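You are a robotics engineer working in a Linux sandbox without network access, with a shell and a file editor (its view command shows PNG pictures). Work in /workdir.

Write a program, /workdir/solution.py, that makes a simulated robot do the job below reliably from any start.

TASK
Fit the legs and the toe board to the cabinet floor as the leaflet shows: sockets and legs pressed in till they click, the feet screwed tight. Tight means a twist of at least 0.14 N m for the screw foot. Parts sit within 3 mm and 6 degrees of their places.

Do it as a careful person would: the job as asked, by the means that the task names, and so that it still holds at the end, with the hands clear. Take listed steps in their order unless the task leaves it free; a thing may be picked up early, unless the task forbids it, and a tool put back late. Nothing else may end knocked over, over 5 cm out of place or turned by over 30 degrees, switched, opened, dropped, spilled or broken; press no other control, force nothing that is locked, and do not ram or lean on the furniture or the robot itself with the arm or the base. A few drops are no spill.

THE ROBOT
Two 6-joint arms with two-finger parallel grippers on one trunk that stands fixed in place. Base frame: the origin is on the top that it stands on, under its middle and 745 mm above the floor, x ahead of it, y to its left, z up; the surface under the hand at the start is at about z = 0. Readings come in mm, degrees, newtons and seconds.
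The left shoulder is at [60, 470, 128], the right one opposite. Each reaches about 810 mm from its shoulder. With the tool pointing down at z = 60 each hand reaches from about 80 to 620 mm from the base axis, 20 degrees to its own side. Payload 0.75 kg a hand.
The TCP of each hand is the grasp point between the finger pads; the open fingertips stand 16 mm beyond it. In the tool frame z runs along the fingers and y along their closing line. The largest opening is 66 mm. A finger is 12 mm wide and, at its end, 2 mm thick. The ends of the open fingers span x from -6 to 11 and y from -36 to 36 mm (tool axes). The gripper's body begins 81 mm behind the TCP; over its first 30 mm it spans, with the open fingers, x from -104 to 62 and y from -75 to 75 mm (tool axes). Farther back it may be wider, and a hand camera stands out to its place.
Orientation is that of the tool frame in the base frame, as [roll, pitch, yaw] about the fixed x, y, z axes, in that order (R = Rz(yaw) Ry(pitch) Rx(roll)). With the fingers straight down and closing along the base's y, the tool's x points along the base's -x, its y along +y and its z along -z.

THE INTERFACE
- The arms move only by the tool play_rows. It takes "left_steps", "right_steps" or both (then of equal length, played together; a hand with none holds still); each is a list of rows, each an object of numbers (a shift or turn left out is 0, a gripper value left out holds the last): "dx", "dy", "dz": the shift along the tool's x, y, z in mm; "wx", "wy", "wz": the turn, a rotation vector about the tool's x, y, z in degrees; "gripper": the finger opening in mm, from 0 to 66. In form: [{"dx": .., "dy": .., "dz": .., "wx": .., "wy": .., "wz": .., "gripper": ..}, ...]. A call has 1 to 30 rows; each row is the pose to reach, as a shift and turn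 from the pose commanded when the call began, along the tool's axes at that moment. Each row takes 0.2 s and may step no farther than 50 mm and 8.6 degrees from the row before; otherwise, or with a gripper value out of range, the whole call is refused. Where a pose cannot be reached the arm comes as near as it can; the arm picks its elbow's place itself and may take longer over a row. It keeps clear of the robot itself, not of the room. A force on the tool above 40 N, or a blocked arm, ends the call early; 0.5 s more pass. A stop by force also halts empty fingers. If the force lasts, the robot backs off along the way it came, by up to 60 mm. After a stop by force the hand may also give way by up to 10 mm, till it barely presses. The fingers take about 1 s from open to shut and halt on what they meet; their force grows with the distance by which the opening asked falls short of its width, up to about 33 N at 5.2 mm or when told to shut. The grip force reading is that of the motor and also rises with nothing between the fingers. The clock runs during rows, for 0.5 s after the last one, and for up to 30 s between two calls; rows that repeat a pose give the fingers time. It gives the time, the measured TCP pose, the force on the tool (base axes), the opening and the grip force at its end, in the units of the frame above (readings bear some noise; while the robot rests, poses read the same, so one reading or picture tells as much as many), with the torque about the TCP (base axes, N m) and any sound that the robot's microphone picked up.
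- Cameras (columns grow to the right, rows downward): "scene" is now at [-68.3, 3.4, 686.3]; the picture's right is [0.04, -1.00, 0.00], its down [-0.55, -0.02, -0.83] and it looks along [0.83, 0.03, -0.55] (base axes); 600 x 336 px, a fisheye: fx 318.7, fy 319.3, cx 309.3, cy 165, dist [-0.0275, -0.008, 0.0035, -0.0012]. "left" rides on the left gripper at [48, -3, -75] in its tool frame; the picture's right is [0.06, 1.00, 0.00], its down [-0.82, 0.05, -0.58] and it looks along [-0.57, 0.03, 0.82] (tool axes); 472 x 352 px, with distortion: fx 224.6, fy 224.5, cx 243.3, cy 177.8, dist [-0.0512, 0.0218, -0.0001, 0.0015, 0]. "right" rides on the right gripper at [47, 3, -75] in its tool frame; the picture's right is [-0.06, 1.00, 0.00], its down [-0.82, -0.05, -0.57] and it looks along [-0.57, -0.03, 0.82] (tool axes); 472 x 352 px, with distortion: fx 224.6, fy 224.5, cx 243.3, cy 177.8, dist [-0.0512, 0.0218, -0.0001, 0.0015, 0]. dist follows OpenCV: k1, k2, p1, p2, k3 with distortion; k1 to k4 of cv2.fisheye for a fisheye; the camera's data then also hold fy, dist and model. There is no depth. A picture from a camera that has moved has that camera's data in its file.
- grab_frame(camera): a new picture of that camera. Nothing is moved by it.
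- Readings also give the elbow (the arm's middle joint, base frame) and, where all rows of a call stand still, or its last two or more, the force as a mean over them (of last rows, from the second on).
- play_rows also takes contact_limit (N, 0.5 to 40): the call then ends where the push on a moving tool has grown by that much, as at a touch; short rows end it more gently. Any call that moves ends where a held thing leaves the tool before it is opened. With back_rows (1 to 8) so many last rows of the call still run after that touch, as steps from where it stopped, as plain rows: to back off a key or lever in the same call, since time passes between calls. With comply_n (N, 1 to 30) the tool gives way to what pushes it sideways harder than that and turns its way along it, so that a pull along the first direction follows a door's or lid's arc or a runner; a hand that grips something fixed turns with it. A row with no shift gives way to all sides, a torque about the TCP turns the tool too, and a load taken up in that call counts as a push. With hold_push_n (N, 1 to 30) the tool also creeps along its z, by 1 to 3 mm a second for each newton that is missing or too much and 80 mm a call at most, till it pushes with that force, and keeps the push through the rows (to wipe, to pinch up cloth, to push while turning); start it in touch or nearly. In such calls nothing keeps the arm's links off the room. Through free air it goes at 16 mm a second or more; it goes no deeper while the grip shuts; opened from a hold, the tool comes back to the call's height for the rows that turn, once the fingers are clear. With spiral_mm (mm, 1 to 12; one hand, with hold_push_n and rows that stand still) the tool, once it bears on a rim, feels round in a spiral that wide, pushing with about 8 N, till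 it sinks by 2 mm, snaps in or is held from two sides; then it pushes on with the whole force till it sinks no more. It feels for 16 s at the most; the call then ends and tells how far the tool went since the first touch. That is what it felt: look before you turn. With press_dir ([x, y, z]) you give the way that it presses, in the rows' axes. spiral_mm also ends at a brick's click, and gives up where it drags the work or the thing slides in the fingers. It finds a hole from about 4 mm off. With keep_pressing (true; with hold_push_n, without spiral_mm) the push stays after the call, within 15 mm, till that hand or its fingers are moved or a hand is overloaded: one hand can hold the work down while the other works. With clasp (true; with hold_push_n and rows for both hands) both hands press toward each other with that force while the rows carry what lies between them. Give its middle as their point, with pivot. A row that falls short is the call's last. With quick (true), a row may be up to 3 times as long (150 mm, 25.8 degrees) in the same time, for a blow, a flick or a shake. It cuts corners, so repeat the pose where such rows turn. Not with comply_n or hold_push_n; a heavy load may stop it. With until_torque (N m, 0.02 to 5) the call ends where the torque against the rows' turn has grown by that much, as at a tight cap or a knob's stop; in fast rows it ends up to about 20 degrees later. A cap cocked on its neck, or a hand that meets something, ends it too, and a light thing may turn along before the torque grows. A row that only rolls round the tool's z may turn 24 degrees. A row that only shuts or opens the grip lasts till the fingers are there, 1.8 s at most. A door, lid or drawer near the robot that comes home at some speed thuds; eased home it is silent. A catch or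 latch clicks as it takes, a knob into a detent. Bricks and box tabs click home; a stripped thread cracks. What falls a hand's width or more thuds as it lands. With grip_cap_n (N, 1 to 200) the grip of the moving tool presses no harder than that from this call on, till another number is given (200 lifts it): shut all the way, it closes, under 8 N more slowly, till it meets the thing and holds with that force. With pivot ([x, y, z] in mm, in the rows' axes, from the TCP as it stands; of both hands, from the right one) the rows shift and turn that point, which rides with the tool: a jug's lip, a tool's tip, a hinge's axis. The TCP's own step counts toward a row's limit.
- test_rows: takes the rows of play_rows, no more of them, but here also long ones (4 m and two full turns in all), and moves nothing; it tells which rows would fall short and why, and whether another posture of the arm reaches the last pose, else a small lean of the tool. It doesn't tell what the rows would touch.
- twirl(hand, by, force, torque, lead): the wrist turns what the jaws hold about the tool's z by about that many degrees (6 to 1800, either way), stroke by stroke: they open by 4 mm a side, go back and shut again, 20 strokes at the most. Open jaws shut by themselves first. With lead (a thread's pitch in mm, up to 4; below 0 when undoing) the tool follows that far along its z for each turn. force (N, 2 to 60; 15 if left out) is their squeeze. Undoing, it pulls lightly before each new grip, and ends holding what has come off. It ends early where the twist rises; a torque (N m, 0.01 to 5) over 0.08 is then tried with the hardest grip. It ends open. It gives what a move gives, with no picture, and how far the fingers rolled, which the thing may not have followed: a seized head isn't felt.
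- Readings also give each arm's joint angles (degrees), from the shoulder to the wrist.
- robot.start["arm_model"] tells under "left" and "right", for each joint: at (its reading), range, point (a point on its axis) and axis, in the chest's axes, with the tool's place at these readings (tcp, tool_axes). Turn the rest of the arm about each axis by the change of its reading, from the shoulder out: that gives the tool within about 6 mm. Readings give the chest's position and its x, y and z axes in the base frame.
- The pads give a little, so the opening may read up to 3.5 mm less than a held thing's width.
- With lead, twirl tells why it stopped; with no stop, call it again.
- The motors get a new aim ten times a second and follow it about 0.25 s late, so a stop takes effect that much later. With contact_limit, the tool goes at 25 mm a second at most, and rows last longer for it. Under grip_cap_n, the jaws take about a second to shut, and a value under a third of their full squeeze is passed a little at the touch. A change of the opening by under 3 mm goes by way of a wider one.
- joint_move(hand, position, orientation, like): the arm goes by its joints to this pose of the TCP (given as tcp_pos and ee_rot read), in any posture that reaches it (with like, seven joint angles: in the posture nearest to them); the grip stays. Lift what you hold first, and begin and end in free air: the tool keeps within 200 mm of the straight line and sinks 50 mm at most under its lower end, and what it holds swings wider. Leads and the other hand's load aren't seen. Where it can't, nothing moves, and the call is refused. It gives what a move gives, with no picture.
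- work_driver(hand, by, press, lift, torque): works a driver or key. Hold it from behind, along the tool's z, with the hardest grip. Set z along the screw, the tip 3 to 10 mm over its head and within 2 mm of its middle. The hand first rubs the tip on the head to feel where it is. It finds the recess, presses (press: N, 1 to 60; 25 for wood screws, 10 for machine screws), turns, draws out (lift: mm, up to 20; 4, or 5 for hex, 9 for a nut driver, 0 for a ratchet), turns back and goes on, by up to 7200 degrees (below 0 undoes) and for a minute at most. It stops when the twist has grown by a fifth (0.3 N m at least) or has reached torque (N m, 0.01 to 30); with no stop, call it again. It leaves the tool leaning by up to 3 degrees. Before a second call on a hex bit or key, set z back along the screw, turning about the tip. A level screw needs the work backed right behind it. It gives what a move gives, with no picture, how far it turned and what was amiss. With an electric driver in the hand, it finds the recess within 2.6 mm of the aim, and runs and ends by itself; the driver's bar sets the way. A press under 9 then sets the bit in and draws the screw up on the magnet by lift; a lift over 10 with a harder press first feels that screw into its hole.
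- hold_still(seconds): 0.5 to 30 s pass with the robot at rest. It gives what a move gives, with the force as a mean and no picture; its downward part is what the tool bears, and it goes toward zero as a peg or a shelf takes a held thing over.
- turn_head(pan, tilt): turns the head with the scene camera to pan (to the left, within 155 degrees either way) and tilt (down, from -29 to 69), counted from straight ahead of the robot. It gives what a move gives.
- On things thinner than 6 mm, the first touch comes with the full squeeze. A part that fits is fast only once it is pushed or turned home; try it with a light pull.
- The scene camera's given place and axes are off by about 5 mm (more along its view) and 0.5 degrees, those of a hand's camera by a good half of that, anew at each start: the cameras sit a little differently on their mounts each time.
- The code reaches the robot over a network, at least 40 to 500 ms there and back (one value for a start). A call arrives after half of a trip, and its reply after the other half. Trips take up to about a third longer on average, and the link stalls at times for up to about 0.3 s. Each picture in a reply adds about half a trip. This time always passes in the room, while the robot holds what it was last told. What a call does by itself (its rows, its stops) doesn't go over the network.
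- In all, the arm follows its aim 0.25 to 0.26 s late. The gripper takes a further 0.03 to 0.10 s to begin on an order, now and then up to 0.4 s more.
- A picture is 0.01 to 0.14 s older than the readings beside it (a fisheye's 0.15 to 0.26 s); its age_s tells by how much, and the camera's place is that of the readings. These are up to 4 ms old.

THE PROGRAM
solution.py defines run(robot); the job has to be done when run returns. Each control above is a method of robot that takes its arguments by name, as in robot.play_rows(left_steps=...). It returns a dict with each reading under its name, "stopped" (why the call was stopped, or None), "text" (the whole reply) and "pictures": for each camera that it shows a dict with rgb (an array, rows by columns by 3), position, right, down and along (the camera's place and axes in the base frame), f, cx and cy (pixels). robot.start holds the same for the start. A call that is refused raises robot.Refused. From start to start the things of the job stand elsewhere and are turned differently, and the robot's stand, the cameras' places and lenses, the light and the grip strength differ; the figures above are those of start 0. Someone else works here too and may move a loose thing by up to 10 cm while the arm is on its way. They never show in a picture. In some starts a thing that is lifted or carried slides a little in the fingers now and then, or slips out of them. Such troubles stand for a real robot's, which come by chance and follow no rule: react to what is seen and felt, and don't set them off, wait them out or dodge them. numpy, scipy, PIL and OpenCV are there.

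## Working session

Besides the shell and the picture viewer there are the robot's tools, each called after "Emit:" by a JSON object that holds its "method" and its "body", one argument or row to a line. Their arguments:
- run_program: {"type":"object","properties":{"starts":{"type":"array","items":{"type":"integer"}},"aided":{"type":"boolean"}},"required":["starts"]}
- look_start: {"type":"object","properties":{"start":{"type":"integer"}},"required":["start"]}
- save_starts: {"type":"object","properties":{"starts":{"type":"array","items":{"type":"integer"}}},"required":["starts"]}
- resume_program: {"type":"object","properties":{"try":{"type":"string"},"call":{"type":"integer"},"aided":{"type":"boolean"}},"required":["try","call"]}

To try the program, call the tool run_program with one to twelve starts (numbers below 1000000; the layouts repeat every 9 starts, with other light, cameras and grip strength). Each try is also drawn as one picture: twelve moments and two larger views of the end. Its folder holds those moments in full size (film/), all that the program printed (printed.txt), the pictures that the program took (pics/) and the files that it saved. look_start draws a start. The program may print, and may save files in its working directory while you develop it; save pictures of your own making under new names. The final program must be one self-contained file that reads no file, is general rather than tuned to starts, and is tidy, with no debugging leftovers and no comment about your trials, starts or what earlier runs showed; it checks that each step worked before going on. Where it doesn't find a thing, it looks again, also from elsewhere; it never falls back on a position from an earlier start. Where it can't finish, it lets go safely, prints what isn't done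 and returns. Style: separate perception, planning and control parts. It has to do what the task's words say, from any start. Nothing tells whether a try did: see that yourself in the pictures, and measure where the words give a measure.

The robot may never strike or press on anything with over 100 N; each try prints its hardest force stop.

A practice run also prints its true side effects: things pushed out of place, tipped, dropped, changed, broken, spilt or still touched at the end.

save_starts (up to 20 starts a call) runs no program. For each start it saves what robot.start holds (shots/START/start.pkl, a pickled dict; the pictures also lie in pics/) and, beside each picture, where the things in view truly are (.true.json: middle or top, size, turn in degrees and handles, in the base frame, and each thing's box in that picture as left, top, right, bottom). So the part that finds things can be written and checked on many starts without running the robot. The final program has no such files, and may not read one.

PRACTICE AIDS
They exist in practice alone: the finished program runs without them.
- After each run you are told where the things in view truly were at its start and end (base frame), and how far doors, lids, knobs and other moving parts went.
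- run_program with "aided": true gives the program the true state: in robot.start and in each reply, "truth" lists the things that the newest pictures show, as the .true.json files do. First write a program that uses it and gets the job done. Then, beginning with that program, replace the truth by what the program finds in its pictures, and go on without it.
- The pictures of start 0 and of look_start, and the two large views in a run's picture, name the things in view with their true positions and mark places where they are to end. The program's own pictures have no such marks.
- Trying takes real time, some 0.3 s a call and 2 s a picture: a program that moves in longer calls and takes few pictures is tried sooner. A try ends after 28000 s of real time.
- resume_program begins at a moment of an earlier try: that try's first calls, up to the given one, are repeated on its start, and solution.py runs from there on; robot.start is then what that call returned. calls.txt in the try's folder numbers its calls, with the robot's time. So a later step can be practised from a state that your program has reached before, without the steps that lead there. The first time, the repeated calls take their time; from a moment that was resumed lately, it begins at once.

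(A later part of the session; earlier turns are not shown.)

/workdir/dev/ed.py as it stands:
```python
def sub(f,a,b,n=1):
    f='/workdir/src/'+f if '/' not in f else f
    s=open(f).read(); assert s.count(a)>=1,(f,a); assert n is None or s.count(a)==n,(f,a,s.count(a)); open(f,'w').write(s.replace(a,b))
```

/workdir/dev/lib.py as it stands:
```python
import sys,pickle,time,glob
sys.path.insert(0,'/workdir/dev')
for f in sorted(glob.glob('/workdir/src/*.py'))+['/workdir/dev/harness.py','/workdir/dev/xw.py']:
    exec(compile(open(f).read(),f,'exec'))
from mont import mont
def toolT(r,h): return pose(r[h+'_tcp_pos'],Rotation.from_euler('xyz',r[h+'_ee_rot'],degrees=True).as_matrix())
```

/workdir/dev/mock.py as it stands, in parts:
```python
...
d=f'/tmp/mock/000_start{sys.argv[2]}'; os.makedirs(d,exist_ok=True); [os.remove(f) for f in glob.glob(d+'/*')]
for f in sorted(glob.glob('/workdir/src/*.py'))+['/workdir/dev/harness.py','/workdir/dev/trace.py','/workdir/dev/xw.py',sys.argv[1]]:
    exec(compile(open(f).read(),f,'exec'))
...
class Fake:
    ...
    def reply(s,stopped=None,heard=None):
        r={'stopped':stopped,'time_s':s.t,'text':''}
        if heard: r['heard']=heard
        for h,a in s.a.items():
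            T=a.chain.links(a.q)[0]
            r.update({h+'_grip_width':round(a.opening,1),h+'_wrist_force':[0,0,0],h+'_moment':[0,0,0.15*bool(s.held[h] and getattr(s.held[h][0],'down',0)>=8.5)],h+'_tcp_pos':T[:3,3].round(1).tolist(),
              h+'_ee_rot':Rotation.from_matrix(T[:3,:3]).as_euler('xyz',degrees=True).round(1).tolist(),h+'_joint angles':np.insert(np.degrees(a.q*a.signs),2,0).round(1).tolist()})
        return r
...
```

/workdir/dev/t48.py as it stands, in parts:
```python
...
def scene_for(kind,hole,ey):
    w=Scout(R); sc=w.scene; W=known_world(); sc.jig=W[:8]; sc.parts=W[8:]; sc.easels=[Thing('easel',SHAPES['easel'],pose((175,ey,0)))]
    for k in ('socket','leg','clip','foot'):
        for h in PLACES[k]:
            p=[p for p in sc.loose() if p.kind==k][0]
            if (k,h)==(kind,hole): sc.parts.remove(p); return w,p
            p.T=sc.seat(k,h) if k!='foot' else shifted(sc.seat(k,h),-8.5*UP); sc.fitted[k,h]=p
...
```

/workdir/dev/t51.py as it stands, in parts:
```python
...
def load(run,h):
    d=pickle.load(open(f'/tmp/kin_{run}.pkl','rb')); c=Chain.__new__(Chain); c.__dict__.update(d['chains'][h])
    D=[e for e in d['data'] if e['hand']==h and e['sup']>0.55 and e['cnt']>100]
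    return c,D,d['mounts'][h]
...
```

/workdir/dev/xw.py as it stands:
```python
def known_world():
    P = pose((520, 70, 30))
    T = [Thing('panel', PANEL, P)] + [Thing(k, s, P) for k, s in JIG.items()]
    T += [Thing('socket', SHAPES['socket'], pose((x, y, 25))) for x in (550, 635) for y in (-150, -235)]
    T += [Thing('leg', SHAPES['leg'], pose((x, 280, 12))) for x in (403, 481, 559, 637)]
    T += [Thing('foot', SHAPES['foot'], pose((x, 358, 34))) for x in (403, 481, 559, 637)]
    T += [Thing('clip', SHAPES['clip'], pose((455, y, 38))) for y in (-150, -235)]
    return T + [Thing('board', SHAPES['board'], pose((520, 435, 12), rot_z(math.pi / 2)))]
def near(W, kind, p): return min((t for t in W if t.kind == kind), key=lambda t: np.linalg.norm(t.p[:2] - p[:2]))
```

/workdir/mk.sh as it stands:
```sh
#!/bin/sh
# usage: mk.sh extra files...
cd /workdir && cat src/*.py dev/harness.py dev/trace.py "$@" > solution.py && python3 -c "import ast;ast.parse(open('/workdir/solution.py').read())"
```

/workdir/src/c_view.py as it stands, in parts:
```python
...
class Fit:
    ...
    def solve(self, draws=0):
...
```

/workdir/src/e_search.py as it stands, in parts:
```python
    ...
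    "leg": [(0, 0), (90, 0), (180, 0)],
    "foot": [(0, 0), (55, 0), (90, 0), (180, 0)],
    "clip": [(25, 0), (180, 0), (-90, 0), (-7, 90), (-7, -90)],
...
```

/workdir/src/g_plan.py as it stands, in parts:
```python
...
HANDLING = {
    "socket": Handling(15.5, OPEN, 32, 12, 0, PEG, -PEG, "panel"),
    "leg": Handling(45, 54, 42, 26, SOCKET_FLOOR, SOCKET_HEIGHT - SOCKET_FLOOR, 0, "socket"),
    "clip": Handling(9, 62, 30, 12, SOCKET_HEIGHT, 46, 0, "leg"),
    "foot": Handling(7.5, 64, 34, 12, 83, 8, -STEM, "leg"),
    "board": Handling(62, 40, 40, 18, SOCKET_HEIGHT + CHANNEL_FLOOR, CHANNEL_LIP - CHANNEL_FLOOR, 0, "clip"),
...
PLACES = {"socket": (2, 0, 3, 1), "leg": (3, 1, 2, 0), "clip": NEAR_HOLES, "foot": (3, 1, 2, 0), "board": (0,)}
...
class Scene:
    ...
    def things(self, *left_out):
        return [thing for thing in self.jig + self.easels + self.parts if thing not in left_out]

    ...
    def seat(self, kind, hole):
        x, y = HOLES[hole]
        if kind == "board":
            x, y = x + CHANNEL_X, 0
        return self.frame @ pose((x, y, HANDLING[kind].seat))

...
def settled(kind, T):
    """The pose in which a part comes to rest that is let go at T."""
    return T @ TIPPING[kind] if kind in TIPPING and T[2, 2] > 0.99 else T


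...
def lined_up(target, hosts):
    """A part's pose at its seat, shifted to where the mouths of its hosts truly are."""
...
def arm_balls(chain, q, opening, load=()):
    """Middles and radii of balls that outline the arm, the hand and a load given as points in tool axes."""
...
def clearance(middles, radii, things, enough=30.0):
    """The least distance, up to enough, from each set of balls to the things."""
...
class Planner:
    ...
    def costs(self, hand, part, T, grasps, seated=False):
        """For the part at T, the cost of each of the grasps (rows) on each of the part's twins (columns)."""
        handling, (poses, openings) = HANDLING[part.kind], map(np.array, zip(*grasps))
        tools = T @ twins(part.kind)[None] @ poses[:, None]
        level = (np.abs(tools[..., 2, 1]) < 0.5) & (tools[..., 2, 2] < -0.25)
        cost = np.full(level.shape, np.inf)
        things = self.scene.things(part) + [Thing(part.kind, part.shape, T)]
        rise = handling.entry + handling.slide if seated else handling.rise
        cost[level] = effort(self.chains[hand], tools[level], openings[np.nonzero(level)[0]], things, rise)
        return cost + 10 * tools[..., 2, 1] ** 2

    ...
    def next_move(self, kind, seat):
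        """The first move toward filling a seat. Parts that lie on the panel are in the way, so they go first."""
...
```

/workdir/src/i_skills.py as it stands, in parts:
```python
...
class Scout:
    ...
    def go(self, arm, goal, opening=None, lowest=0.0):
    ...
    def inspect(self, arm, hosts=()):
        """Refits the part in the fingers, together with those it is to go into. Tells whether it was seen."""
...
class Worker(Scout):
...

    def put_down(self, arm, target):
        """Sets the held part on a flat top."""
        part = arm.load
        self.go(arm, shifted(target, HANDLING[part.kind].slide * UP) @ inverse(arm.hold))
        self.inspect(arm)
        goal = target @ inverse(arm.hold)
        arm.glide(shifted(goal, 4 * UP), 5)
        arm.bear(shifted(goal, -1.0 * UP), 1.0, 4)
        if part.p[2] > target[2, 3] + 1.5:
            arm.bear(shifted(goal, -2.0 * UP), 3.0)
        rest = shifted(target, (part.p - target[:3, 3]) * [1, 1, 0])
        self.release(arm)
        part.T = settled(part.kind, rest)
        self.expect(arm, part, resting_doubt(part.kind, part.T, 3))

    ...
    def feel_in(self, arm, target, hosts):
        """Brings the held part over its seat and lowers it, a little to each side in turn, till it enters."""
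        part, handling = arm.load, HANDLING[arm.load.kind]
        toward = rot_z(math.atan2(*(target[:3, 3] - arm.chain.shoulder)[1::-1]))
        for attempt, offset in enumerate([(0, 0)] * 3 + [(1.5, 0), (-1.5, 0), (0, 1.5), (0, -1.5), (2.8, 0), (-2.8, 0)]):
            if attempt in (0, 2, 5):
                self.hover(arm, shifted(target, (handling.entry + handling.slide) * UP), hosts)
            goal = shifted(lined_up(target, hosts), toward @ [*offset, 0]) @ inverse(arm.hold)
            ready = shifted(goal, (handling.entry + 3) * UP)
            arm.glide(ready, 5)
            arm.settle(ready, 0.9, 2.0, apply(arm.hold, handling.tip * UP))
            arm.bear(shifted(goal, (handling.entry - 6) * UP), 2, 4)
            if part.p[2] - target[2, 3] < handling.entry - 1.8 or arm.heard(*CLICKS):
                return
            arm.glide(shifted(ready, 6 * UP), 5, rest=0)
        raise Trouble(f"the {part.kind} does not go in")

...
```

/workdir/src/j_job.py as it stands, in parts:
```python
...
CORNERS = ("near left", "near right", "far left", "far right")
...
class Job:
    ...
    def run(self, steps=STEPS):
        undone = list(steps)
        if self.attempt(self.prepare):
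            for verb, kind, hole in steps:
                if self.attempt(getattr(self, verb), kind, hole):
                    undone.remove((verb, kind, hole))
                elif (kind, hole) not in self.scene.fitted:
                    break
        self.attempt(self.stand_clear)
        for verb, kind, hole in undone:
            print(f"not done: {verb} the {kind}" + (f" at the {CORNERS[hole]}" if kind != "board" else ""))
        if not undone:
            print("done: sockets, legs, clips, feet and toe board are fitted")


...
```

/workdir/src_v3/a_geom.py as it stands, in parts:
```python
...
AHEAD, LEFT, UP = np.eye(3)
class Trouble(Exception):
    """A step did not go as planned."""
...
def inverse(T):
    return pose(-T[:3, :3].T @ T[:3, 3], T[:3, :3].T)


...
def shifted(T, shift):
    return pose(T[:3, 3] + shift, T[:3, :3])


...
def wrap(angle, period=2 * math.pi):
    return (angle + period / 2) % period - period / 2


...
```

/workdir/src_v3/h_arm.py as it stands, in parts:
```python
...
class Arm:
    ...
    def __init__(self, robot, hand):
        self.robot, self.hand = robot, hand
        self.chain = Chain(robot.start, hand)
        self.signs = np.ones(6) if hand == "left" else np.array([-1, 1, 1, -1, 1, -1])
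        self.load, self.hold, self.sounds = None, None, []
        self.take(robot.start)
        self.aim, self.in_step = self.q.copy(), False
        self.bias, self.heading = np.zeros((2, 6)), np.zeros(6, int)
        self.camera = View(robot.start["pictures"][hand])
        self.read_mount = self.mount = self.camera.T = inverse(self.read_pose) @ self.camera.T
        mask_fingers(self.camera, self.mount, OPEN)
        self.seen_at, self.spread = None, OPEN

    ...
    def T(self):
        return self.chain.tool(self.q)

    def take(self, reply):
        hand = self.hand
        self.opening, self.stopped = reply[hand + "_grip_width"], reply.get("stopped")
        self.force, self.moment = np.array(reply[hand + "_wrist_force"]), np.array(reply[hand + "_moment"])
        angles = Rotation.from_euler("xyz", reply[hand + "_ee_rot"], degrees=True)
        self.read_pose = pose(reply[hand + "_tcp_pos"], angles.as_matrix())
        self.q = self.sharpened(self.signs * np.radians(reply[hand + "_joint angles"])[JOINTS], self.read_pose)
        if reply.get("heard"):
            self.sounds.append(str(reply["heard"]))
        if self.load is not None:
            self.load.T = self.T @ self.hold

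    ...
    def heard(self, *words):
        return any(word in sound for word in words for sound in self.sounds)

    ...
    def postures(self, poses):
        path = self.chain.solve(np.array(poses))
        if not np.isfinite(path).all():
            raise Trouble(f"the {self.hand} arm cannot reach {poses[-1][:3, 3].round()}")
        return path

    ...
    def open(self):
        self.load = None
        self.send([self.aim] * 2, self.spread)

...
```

```bash
cd /workdir; cp -r src src_v4; cat dev/ed.py; cat > /tmp/e1.py <<'EOF'
import sys; sys.path.insert(0,'/workdir/dev')
from ed import sub
sub('e_search.py','"foot": [(0, 0), (55, 0), (90, 0), (180, 0)],','"foot": [(0, 0), (55, 0), (90, 0), (123, 0), (180, 0)],')
sub('g_plan.py','rise = handling.entry + handling.slide if seated else handling.rise','rise = max(handling.rise, seated * (handling.entry + handling.slide))')
sub('h_arm.py','self.load, self.hold, self.sounds = None, None, []','self.load, self.hold, self.sounds, self.popped = None, None, [], False')
sub('h_arm.py','''            self.sounds.append(str(reply["heard"]))
''','''            self.sounds.append(str(reply["heard"]))
            self.popped |= self.heard("pop")
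''')
sub('j_job.py','''        for verb, kind, hole in undone:
            print(f"not done: {verb} the {kind}" + (f" at the {CORNERS[hole]}" if kind != "board" else ""))
        if not undone:
            print("done: sockets, legs, clips, feet and toe board are fitted")
''','''        faults = [f"{verb} the {kind}" + (f" at the {CORNERS[hole]}" if kind != "board" else "") for verb, kind, hole in undone]
        if any(arm.popped for arm in self.worker.arms.values()):
            faults.append("a part was heard to pop out of its catch again")
        print("not done: " + "; ".join(faults) if faults else "done: sockets, legs, clips, feet and toe board are fitted")
''')
sub('i_skills.py','''    def put_down(self, arm, target):
        """Sets the held part on a flat top."""
        part = arm.load
        self.go(arm, shifted(target, HANDLING[part.kind].slide * UP) @ inverse(arm.hold))
        self.inspect(arm)
        goal = target @ inverse(arm.hold)
''','''    def placing(self, arm, target):
        """The tool's pose with the held part at the target. The part may sit so askew that the hand has no room there."""
        goal = target @ inverse(arm.hold)
        if clearance(*arm_balls(arm.chain, arm.postures([goal])[0], arm.opening), self.scene.things(arm.load)) < -1:
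            raise Trouble(f"the {arm.load.kind} sits askew in the fingers")
        return goal

    def put_down(self, arm, target):
        """Sets the held part on a flat top."""
        part = arm.load
        self.go(arm, shifted(target, HANDLING[part.kind].slide * UP) @ inverse(arm.hold))
        self.inspect(arm)
        goal = self.placing(arm, target)
''')
sub('i_skills.py','''            goal = shifted(lined_up(target, hosts), toward @ [*offset, 0]) @ inverse(arm.hold)
''','''            goal = self.placing(arm, shifted(lined_up(target, hosts), toward @ [*offset, 0]))
''')
EOF
python3 /tmp/e1.py; cat dev/t48.py | head -60; cat dev/trace.py
```

```text
def sub(f,a,b,n=1):
    f='/workdir/src/'+f if '/' not in f else f
    s=open(f).read(); assert s.count(a)>=1,(f,a); assert n is None or s.count(a)==n,(f,a,s.count(a)); open(f,'w').write(s.replace(a,b))
exec(open('lib.py').read())
ST=pickle.load(open('../shots/0/start.pkl','rb'))
class R: start=ST
def scene_for(kind,hole,ey):
    w=Scout(R); sc=w.scene; W=known_world(); sc.jig=W[:8]; sc.parts=W[8:]; sc.easels=[Thing('easel',SHAPES['easel'],pose((175,ey,0)))]
    for k in ('socket','leg','clip','foot'):
        for h in PLACES[k]:
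            p=[p for p in sc.loose() if p.kind==k][0]
            if (k,h)==(kind,hole): sc.parts.remove(p); return w,p
            p.T=sc.seat(k,h) if k!='foot' else shifted(sc.seat(k,h),-8.5*UP); sc.fitted[k,h]=p
def sample(seed):
    rng=np.random.default_rng(seed); kind=('socket','leg','clip','foot')[seed%4]; hole=int(rng.choice(PLACES[kind]))
    w,p=scene_for(kind,hole,rng.choice([25,58,20,-11,61,123,187,137,172])); sc=w.scene
    src=p.p[:2].copy(); rest=RESTS[kind][rng.integers(len(RESTS[kind]))]
    while True:
        xy=src+(sc.seat(kind,hole)[:2,3]-src)*rng.random()+rng.normal(size=2)*55; Rr=attitude(rest,rng.uniform(0,6.28))
        T=pose((*xy,0),Rr); top=tops_under(sc.jig,apply(T,p.shape.middle)[None,:2])[0][0]
        if not np.isfinite(top): continue
        p.T=pose((*xy,top+stand_height(kind,Rr)),Rr)
        low=p.skin[p.skin[:,2]<top+1.5]
        if clearance(p.skin+0.3*UP,0,sc.things())>-0.1 and np.ptp(tops_under(sc.jig,low[:,:2])[0])<1: break
    sc.parts.append(p); return w,p,kind,hole,rest
if __name__=='__main__' and len(sys.argv)>1:
  for seed in range(int(sys.argv[1]),int(sys.argv[2])):
    w,p,kind,hole,rest=sample(seed); t=time.process_time(); seat=w.scene.seat(kind,hole)
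    m=w.planner.first_move([p],seat)
    print(seed,kind,hole,rest,p.middle.round(),'HOPELESS' if m is None else f'{m.hand} {m.cost:.1f} last {m.last}',f'{time.process_time()-t:.1f}s',flush=True)


# ---- tracing ----
ROB = [None]; DEPTH = [0]
def now(): return ROB[0].t
def true_of(th):
    """aided: the true origin, yaw and tilt of the part nearest to th, in the program's world"""
    r = ROB[0]; word = {'clip': 'clip', 'socket': 'socket', 'leg': 'cabinet leg', 'foot': 'foot', 'board': 'board'}.get(th.kind)
    c = [t for t in (r.truth or []) if word and word in t['name']]
    if not c or not getattr(r, 'job', None) or not r.job.scene.jig: return ''
    B = pose((520, 70, 30)) @ inverse(r.job.scene.frame); m = apply(B, th.middle)
    t = min(c, key=lambda t: np.linalg.norm(np.array(t['centre']) - m))
    return f"est-true {(m - t['centre']).round(1)} true {t['centre']} y{t['yaw']} t{t['tilt']}"
def wp(p):
    j = ROB[0].job
    return (apply(pose((520, 70, 30)) @ inverse(j.scene.frame), p) if j.scene.jig else np.asarray(p)).round(1)
def say(*a):
    with open('trace.txt', 'a') as f: f.write(f'{ROB[0].n:4d} {now():5.0f} ' + ' ' * DEPTH[0] + ' '.join(str(x) for x in a) + '\n')
def trace(cls, name, before=None, after=None):
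    f = getattr(cls, name)
    def g(s, *a, **k):
        if before: say(name, before(s, *a, **k))
        DEPTH[0] += 1
        try: r = f(s, *a, **k)
        except Trouble as e:
            DEPTH[0] -= 1
            if not getattr(e, 'told', 0): say('!!', name, type(e).__name__, e); e.told = 1
            raise
        DEPTH[0] -= 1
        if after:
            text = after(s, r, *a, **k)
            if not (isinstance(text, str) and text == ''): say(name + '>', text)
        return r
    setattr(cls, name, g)
def pd(th): return f"{th.kind} {wp(th.p)} lean {np.degrees(th.T[:2, 2]).round(1)}" + ('' if th.kind in ROUND else f" yaw {math.degrees(yaw_of(inverse(ROB[0].job.scene.frame) @ th.T)):.1f}")
def look_after(s, fit, scene, free=(), draws=0):
    shot(ROB[0], fit)
    ROB[0].log.append((ROB[0].n, 'state', {}, dict(hand=s.hand, cam=fit.view.T, tool=s.T, mount=s.mount, opening=s.opening, W=[(t.kind, t.T.copy()) for t in scene.things()], free=[scene.things().index(t) for t in free])))
    return f"{s.hand[0]} {tw(fit.state[:6]).round(1)} sup {fit.support():.2f}/{len(fit.matched)} " + ' | '.join(f"{pd(t)} {fit.support(t):.2f}/{(fit.edges.owner == fit.things.index(t)).sum()} {true_of(t)}" for t in free)
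def tool_desc(arm, T):
    d = T[:3, 3] - arm.chain.shoulder
    return f"tilt {math.degrees(math.acos(-T[2, 2])):.0f} daz {math.degrees(wrap(math.atan2(T[1, 1], T[0, 1]) - math.pi / 2 - math.atan2(d[1], d[0]))):.0f}"
trace(Arm, 'look', None, look_after)
trace(Arm, 'settle', None, lambda s, r, goal, a, h, point=PAD, **k: (apply(s.T, point) - apply(goal, point)).round(1))
trace(Arm, 'bear', None, lambda s, r, goal, push, *a: f"{push} miss {(apply(s.T, PAD) - apply(goal, PAD)).round(1)} z {s.load.p[2] if s.load else 0:.1f} F {s.force} w {s.opening} {s.sounds}")
trace(Arm, 'resync', None, lambda s, r: s.in_step)
trace(Worker, 'take_hold', lambda s, m: f"{m.hand} cost {m.cost:.1f} {pd(m.part)} {tool_desc(s.arms[m.hand], m.part.T @ m.grasp.T)} pad {apply(m.grasp.T, PAD).round()} op {m.grasp.opening}", lambda s, arm, m: f"w {arm.opening} miss {(apply(arm.T, PAD) - apply(m.part.T @ m.grasp.T, PAD)).round(1)}")
trace(Worker, 'put_down', lambda s, arm, T: f"{wp(T[:3, 3])} z-axis {T[:3, 2].round(1)} {tool_desc(arm, T @ inverse(arm.hold))}")
trace(Worker, 'put_in', lambda s, arm, T, h: f"{wp(T[:3, 3])} {tool_desc(arm, T @ inverse(arm.hold))}")
trace(Worker, 'reseat', lambda s, part, T, h: pd(part))
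trace(Worker, 'free_hand', lambda s, arm: f"{arm.hand} {arm.load and pd(arm.load)} w {arm.opening}")
trace(Worker, 'screw', lambda s, foot, seat: pd(foot))
trace(Scout, 'regard', lambda s, part: pd(part), lambda s, r, part: f"{pd(part)} {part.support:.2f} {true_of(part)}")
trace(Scout, 'examine', lambda s, place, side: f"{wp(place)} {side}", lambda s, r, place, side: ' | '.join(f"{pd(p)} z{p.T[2, 2]:.2f} {p.support:.2f} {true_of(p)}" for p in r))
trace(Scout, 'take_stock', None, lambda s, r: f"missing {s.scene.missing()} last {pd(s.scene.parts[-1])} {s.scene.parts[-1].support:.2f}")
trace(Scout, 'glance', None, lambda s, r, *a: (cv2.imwrite(f'fit_{ROB[0].n:04d}.jpg', draw(r.view, Fit(r.view, s.scene.things(), wanted=s.scene.easels + s.scene.parts).solve())[:, :, ::-1]), f"easel {[(wp(e.p), round(e.support, 2)) for e in s.scene.easels]} missing {s.scene.missing()}")[1])
trace(Scout, 'survey', None, lambda s, r: f"{s.scene.frame[:3, 3].round()} missing {s.scene.missing()}")
trace(Scout, 'calibrate', None, lambda s, r, h: tw(gap(s.arms[h].mount, s.arms[h].read_mount)))
trace(Finder, 'find', None, lambda s, r, wanted, area, seats=None: '' if seats is None else [f"{pd(t)} z{t.T[2, 2]:.2f} sup {t.support:.2f}" for t in r])
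_second = second_opinion
def second_opinion(fit, thing, *trials):
    T = thing.T; _second(fit, thing, *trials)
    if thing.T is not T: say('  second opinion', pd(thing), f'{thing.support:.2f}', true_of(thing))
def stroke_after(s, r, arm, centre, tilt, start, end, push):
    o = f"{np.degrees([tilt, start, end, start - end]).round()} push {push} twist {r:.2f} miss {(apply(arm.T, PAD) - centre).round(1)} {arm.sounds}"
    if ROB[0].truth and getattr(ROB[0], 'spy', 0) and push > 5:
        o += stack(arm, centre)
    return o
trace(Worker, 'stroke', None, stroke_after)
trace(Worker, 'slide_in', None, lambda s, r, arm, *a: pd(arm.load))
for _v in ('fit', 'tighten', 'align'): trace(Job, _v, lambda s, k, h: f'==== {k} {h}', lambda s, r, k, h: checkpoint(ROB[0], s, f'{k} {h}') or 'ok')
def start_no(): return int(_os.getcwd().rsplit('start', 1)[1].split('_')[0])
def new_job(robot):
    ROB[0] = robot; robot.job = Job(robot); return robot.job
def resume_job(robot, fn, call=None):
    ROB[0] = robot; job = robot.job = restore(robot, '/workdir/runs/' + fn)
    if call is not None:
        robot.n = call
        for arm in job.worker.arms.values():
            arm.take(robot.start); arm.aim = arm.q.copy(); arm.in_step = False
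    robot.truth = robot.start.get('truth'); robot.t = robot.start.get('time_s', 0)
    return job
def stack(arm, centre):
    r = ROB[0]; r.grab_frame(camera=arm.hand)
    d = {t['name'].split()[-1][:3]: t for t in r.truth if np.hypot(*(np.array(t['centre']) - wp(centre))[:2]) < 25}
    y = lambda k: d[k]['yaw'] if k in d else float('nan')
    return f"leg {y('leg'):.0f} foot-leg {(y('foo') - y('leg') + 180) % 360 - 180:.0f} leg-soc {(y('leg') - y('soc') + 180) % 360 - 180:.0f} clip {y('cli'):.0f} foot {d.get('foo', {}).get('centre')}"
```

```bash
cd /workdir/dev; export OMP_NUM_THREADS=1 OPENBLAS_NUM_THREADS=1; cat > t70.py <<'EOF'
import sys; sys.argv=sys.argv[:1]
exec(open('t48.py').read())
def desc(w,hand,T):
    ch=w.arms[hand].chain; d=T[:3,3]-ch.shoulder; q=ch.solve(T)
    return f"tilt {math.degrees(math.acos(-T[2,2])):.0f} daz {math.degrees(wrap(math.atan2(T[1,1],T[0,1])-math.pi/2-math.atan2(d[1],d[0]))):.0f} fold {math.degrees(q[2]-ch.bend):.0f}"
for ey in (25,187):
  for kind in ('socket','leg','clip','foot'):
    for hole in PLACES[kind]:
        w,p=scene_for(kind,hole,ey); w.scene.parts.append(p); seat=w.scene.seat(kind,hole)
        for i in range(4):
            m=w.planner.next_move(kind,seat)
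            print(ey,kind,hole,m.hand,f'{m.cost:.1f}',m.part.p.round(),'->',m.target[:3,3].round(),'|',desc(w,m.hand,m.part.T@m.grasp.T),'|',desc(w,m.hand,m.target@m.grasp.T))
            if m.last: break
            m.part.T=settled(kind,m.target)
EOF
python3 t70.py
```

```text
25 socket 2 right 5.0 [ 550. -150.   25.] -> [460.  35.  41.] | tilt 24 daz -13 fold 63 | tilt 24 daz -2 fold 37
25 socket 2 left 0.9 [460.  35.  41.] -> [605. 175.  30.] | tilt 18 daz -3 fold 52 | tilt 18 daz -2 fold 39
25 socket 0 right 4.9 [ 550. -235.   25.] -> [460.  35.  41.] | tilt 24 daz -6 fold 77 | tilt 24 daz -2 fold 37
25 socket 0 left 0.9 [460.  35.  41.] -> [475. 175.  30.] | tilt 12 daz -3 fold 41 | tilt 12 daz -15 fold 73
25 socket 3 right 1.4 [ 635. -150.   25.] -> [605. -35.  30.] | tilt 42 daz -19 fold 56 | tilt 42 daz 1 fold 42
25 socket 1 right 1.0 [ 635. -235.   25.] -> [475. -35.  30.] | tilt 18 daz -2 fold 39 | tilt 18 daz 4 fold 48
25 leg 3 left 2.2 [403. 280.  12.] -> [605. -35.  34.] | tilt 54 daz 90 fold 90 | tilt 54 daz 3 fold 33
25 leg 1 left 0.9 [637. 280.  12.] -> [475. -35.  34.] | tilt 30 daz -2 fold 62 | tilt 30 daz 1 fold 41
25 leg 2 left 0.7 [637. 280.  12.] -> [605. 175.  34.] | tilt 24 daz -2 fold 54 | tilt 24 daz -2 fold 46
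25 leg 0 left 0.6 [637. 280.  12.] -> [475. 175.  34.] | tilt 18 daz -2 fold 44 | tilt 18 daz -5 fold 77
25 clip 0 right 5.0 [ 455. -150.   38.] -> [450.  70.  56.] | tilt 30 daz -19 fold 91 | tilt 30 daz -4 fold 35
25 clip 0 left 1.0 [457.  74.  39.] -> [475. 175.  56.] | tilt 4 daz 65 fold 42 | tilt 24 daz 25 fold 83
25 clip 1 right 0.9 [ 455. -235.   38.] -> [475. -35.  56.] | tilt 18 daz -1 fold 93 | tilt 18 daz -16 fold 45
25 foot 3 left 3.1 [403. 358.  34.] -> [605. -35. 113.] | tilt 54 daz 39 fold 130 | tilt 54 daz 3 fold 28
25 foot 1 left 1.3 [637. 358.  34.] -> [475. -35. 113.] | tilt 36 daz 21 fold 74 | tilt 36 daz -9 fold 45
25 foot 2 left 1.2 [637. 358.  34.] -> [605. 175. 113.] | tilt 24 daz 21 fold 61 | tilt 24 daz -2 fold 40
25 foot 0 left 1.1 [637. 358.  34.] -> [475. 175. 113.] | tilt 18 daz 31 fold 50 | tilt 18 daz 15 fold 72
187 socket 2 right 5.5 [ 635. -235.   25.] -> [460. 105.  41.] | tilt 42 daz 18 fold 70 | tilt 42 daz 5 fold 40
187 socket 2 left 1.0 [460. 105.  41.] -> [605. 175.  30.] | tilt 24 daz -8 fold 76 | tilt 24 daz -12 fold 49
187 socket 0 right 5.4 [ 635. -150.   25.] -> [460. 105.  41.] | tilt 42 daz -19 fold 56 | tilt 42 daz 5 fold 40
187 socket 0 left 1.0 [460. 105.  41.] -> [475. 175.  30.] | tilt 24 daz -8 fold 76 | tilt 24 daz 5 fold 86
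187 socket 3 right 1.4 [ 635. -150.   25.] -> [605. -35.  30.] | tilt 42 daz -19 fold 56 | tilt 42 daz 1 fold 42
187 socket 1 right 1.0 [ 635. -235.   25.] -> [475. -35.  30.] | tilt 18 daz -2 fold 39 | tilt 18 daz 4 fold 48
187 leg 3 left 4.8 [481. 280.  12.] -> [460. 105.  30.] | tilt 24 daz -6 fold 97 | tilt 24 daz -8 fold 75
187 leg 3 right 1.1 [460. 105.  30.] -> [605. -35.  34.] | tilt 42 daz 5 fold 38 | tilt 42 daz 1 fold 40
187 leg 1 left 4.7 [637. 280.  12.] -> [450.  70.  30.] | tilt 30 daz -2 fold 62 | tilt 30 daz -4 fold 77
187 leg 1 right 0.9 [450.  70.  30.] -> [475. -35.  34.] | tilt 36 daz 6 fold 45 | tilt 36 daz -6 fold 70
187 leg 2 left 0.7 [637. 280.  12.] -> [605. 175.  34.] | tilt 24 daz -2 fold 54 | tilt 24 daz -12 fold 46
187 leg 0 left 0.6 [637. 280.  12.] -> [475. 175.  34.] | tilt 18 daz -2 fold 44 | tilt 18 daz -5 fold 77
187 clip 0 right 9.2 [ 455. -150.   38.] -> [450.  70.  56.] | tilt 36 daz -19 fold 96 | tilt 36 daz -34 fold 33
187 clip 0 left 4.7 [458.  70.  39.] -> [475. 175.  56.] | tilt 37 daz 27 fold 82 | tilt 60 daz 16 fold 111
187 clip 1 right 0.9 [ 455. -235.   38.] -> [475. -35.  56.] | tilt 18 daz -1 fold 93 | tilt 18 daz -16 fold 45
187 foot 3 left 6.0 [637. 358.  34.] -> [450.  70.  49.] | tilt 36 daz 21 fold 74 | tilt 36 daz 16 fold 83
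187 foot 3 right 1.6 [450.  70.  49.] -> [605. -35. 113.] | tilt 42 daz -14 fold 54 | tilt 42 daz 1 fold 34
187 foot 1 left 5.7 [637. 358.  34.] -> [450.  70.  49.] | tilt 36 daz 21 fold 74 | tilt 36 daz 16 fold 83
187 foot 1 right 1.3 [450.  70.  49.] -> [475. -35. 113.] | tilt 36 daz -14 fold 45 | tilt 36 daz 4 fold 66
187 foot 2 left 1.2 [637. 358.  34.] -> [605. 175. 113.] | tilt 24 daz 21 fold 61 | tilt 24 daz -2 fold 40
187 foot 0 left 1.1 [637. 358.  34.] -> [475. 175. 113.] | tilt 18 daz 31 fold 50 | tilt 18 daz 15 fold 72
```

```bash
cd /workdir/dev; export OMP_NUM_THREADS=1 OPENBLAS_NUM_THREADS=1; cat x9.py; (time python3 mock.py /workdir/dev/x9.py 6) 2>&1 | tail -8; grep -c . /tmp/mock/000_start6/trace.txt; grep '!!' /tmp/mock/000_start6/trace.txt; cd ..; ./mk.sh dev/x9.py; cat dev/harness.py
```

```text
def main(robot):
    job = new_job(robot); robot.spy = 1
    job.run()
done: sockets, legs, clips, feet and toe board are fitted
cpu 91 time 1897.600000000163 calls 805
END [('so', 604, -35, 30), ('so', 475, -36, 30), ('so', 604, 175, 30), ('so', 474, 175, 30), ('le', 474, 175, 34), ('le', 604, 175, 34), ('le', 604, -35, 34), ('le', 474, -35, 34), ('fo', 474, 175, 105), ('fo', 605, 176, 104), ('fo', 474, -35, 104), ('fo', 604, -35, 104), ('cl', 474, 175, 56), ('cl', 475, -36, 56), ('bo', 431, 71, 33)]

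real	1m52.583s
user	1m29.496s
sys	0m1.423s
496


# ---- development harness ----
import pickle as _pk, os as _os, sys as _sys, traceback as _tb, time as _tm
np.set_printoptions(precision=2, suppress=True, linewidth=220)
class TimeUp(Exception): pass
class Rec:
    def __init__(s, robot):
        s._r = robot; s.start = robot.start; s.Refused = robot.Refused; s.log = []; s.n = 0; s.truth = None; s.t = 0; s.job = None; s.spy = 0; s.limit = 1e9
    def __getattr__(s, name):
        if name.startswith('_'): raise AttributeError(name)
        f = getattr(s._r, name)
        def call(**k):
            if s.t > s.limit: raise TimeUp()
            s.n += 1
            r = f(**k)
            s.t = r.get('time_s', s.t)
            if 'truth' in r and r['truth']: s.truth = r['truth']
            s.log.append((s.n, name, k, {a: b for a, b in r.items() if a != 'text' or r.get('stopped') or r.get('heard')}))
            return r
        return call
    def __getstate__(s): return {}
class _P(_pk.Pickler):
    def persistent_id(s, o):
        if isinstance(o, Rec): return 'robot'
        if isinstance(o, type) and globals().get(o.__name__) is o and o.__name__ not in ('Rotation',): return 'class:' + o.__name__
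        for tab in ('SHAPES', 'JIG'):
            for k, v in globals()[tab].items():
                if o is v: return tab + ':' + k
        if o is PANEL: return 'class:PANEL'
class _U(_pk.Unpickler):
    def persistent_load(s, i):
        if i == 'robot': return s.robot
        a, b = i.split(':')
        return globals()[b] if a == 'class' else globals()[a][b]
def checkpoint(robot, obj, tag=''):
    if callable(getattr(obj, "__dict__", {}).get("prepare")): return
    with open(f'state_{robot.n}.pkl', 'wb') as f: _P(f).dump((robot.n, obj))
def restore(robot, fn):
    with open(fn, 'rb') as f:
        u = _U(f); u.robot = robot; robot.n, obj = u.load()
    return obj
def draw(v, fit, s=2, gam=0.8):
    im = cv2.resize((255 * (np.clip(v.rgb, 0, 255) / 255) ** gam).astype(np.uint8), None, fx=s, fy=s, interpolation=cv2.INTER_CUBIC)
    cs, _ = cv2.findContours(cv2.resize(v.mask.astype(np.uint8), None, fx=s, fy=s), cv2.RETR_LIST, cv2.CHAIN_APPROX_SIMPLE); cv2.drawContours(im, cs, -1, (0, 255, 255), 1)
    for f in (fit if isinstance(fit, list) else [fit]):
        if f is None or f.edges is None or len(f.edges.owner) == 0: continue
        uv, n = f.edges.in_picture(f.view)
        for p, m in zip(uv, f.matched):
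            cv2.circle(im, tuple(int(c) for c in np.round(((p + 0.5) * s - 0.5) * 16)), 20, (0, 255, 0) if m > 0.3 else (255, 0, 0), -1, cv2.LINE_AA, 4)
    return np.ascontiguousarray(im[::-1, ::-1]) if not v.fisheye else im
def shot(robot, fit, tag=''):
    cv2.imwrite(f'fit_{robot.n:04d}{tag}.jpg', draw(fit.view, fit)[:, :, ::-1], [1, 92])
def tw(t): return np.r_[t[:3], np.degrees(t[3:])].round(2)
def run(robot):
    rec = Rec(robot)
    try:
        main(rec)
    except TimeUp:
        print('time up')
    except Exception:
        print(_tb.format_exc()[-900:])
    finally:
        print('cpu', round(_tm.process_time()), 'time', rec.t, 'calls', rec.n)
        with open('log.pkl', 'wb') as f: _pk.dump(rec.log, f)
```

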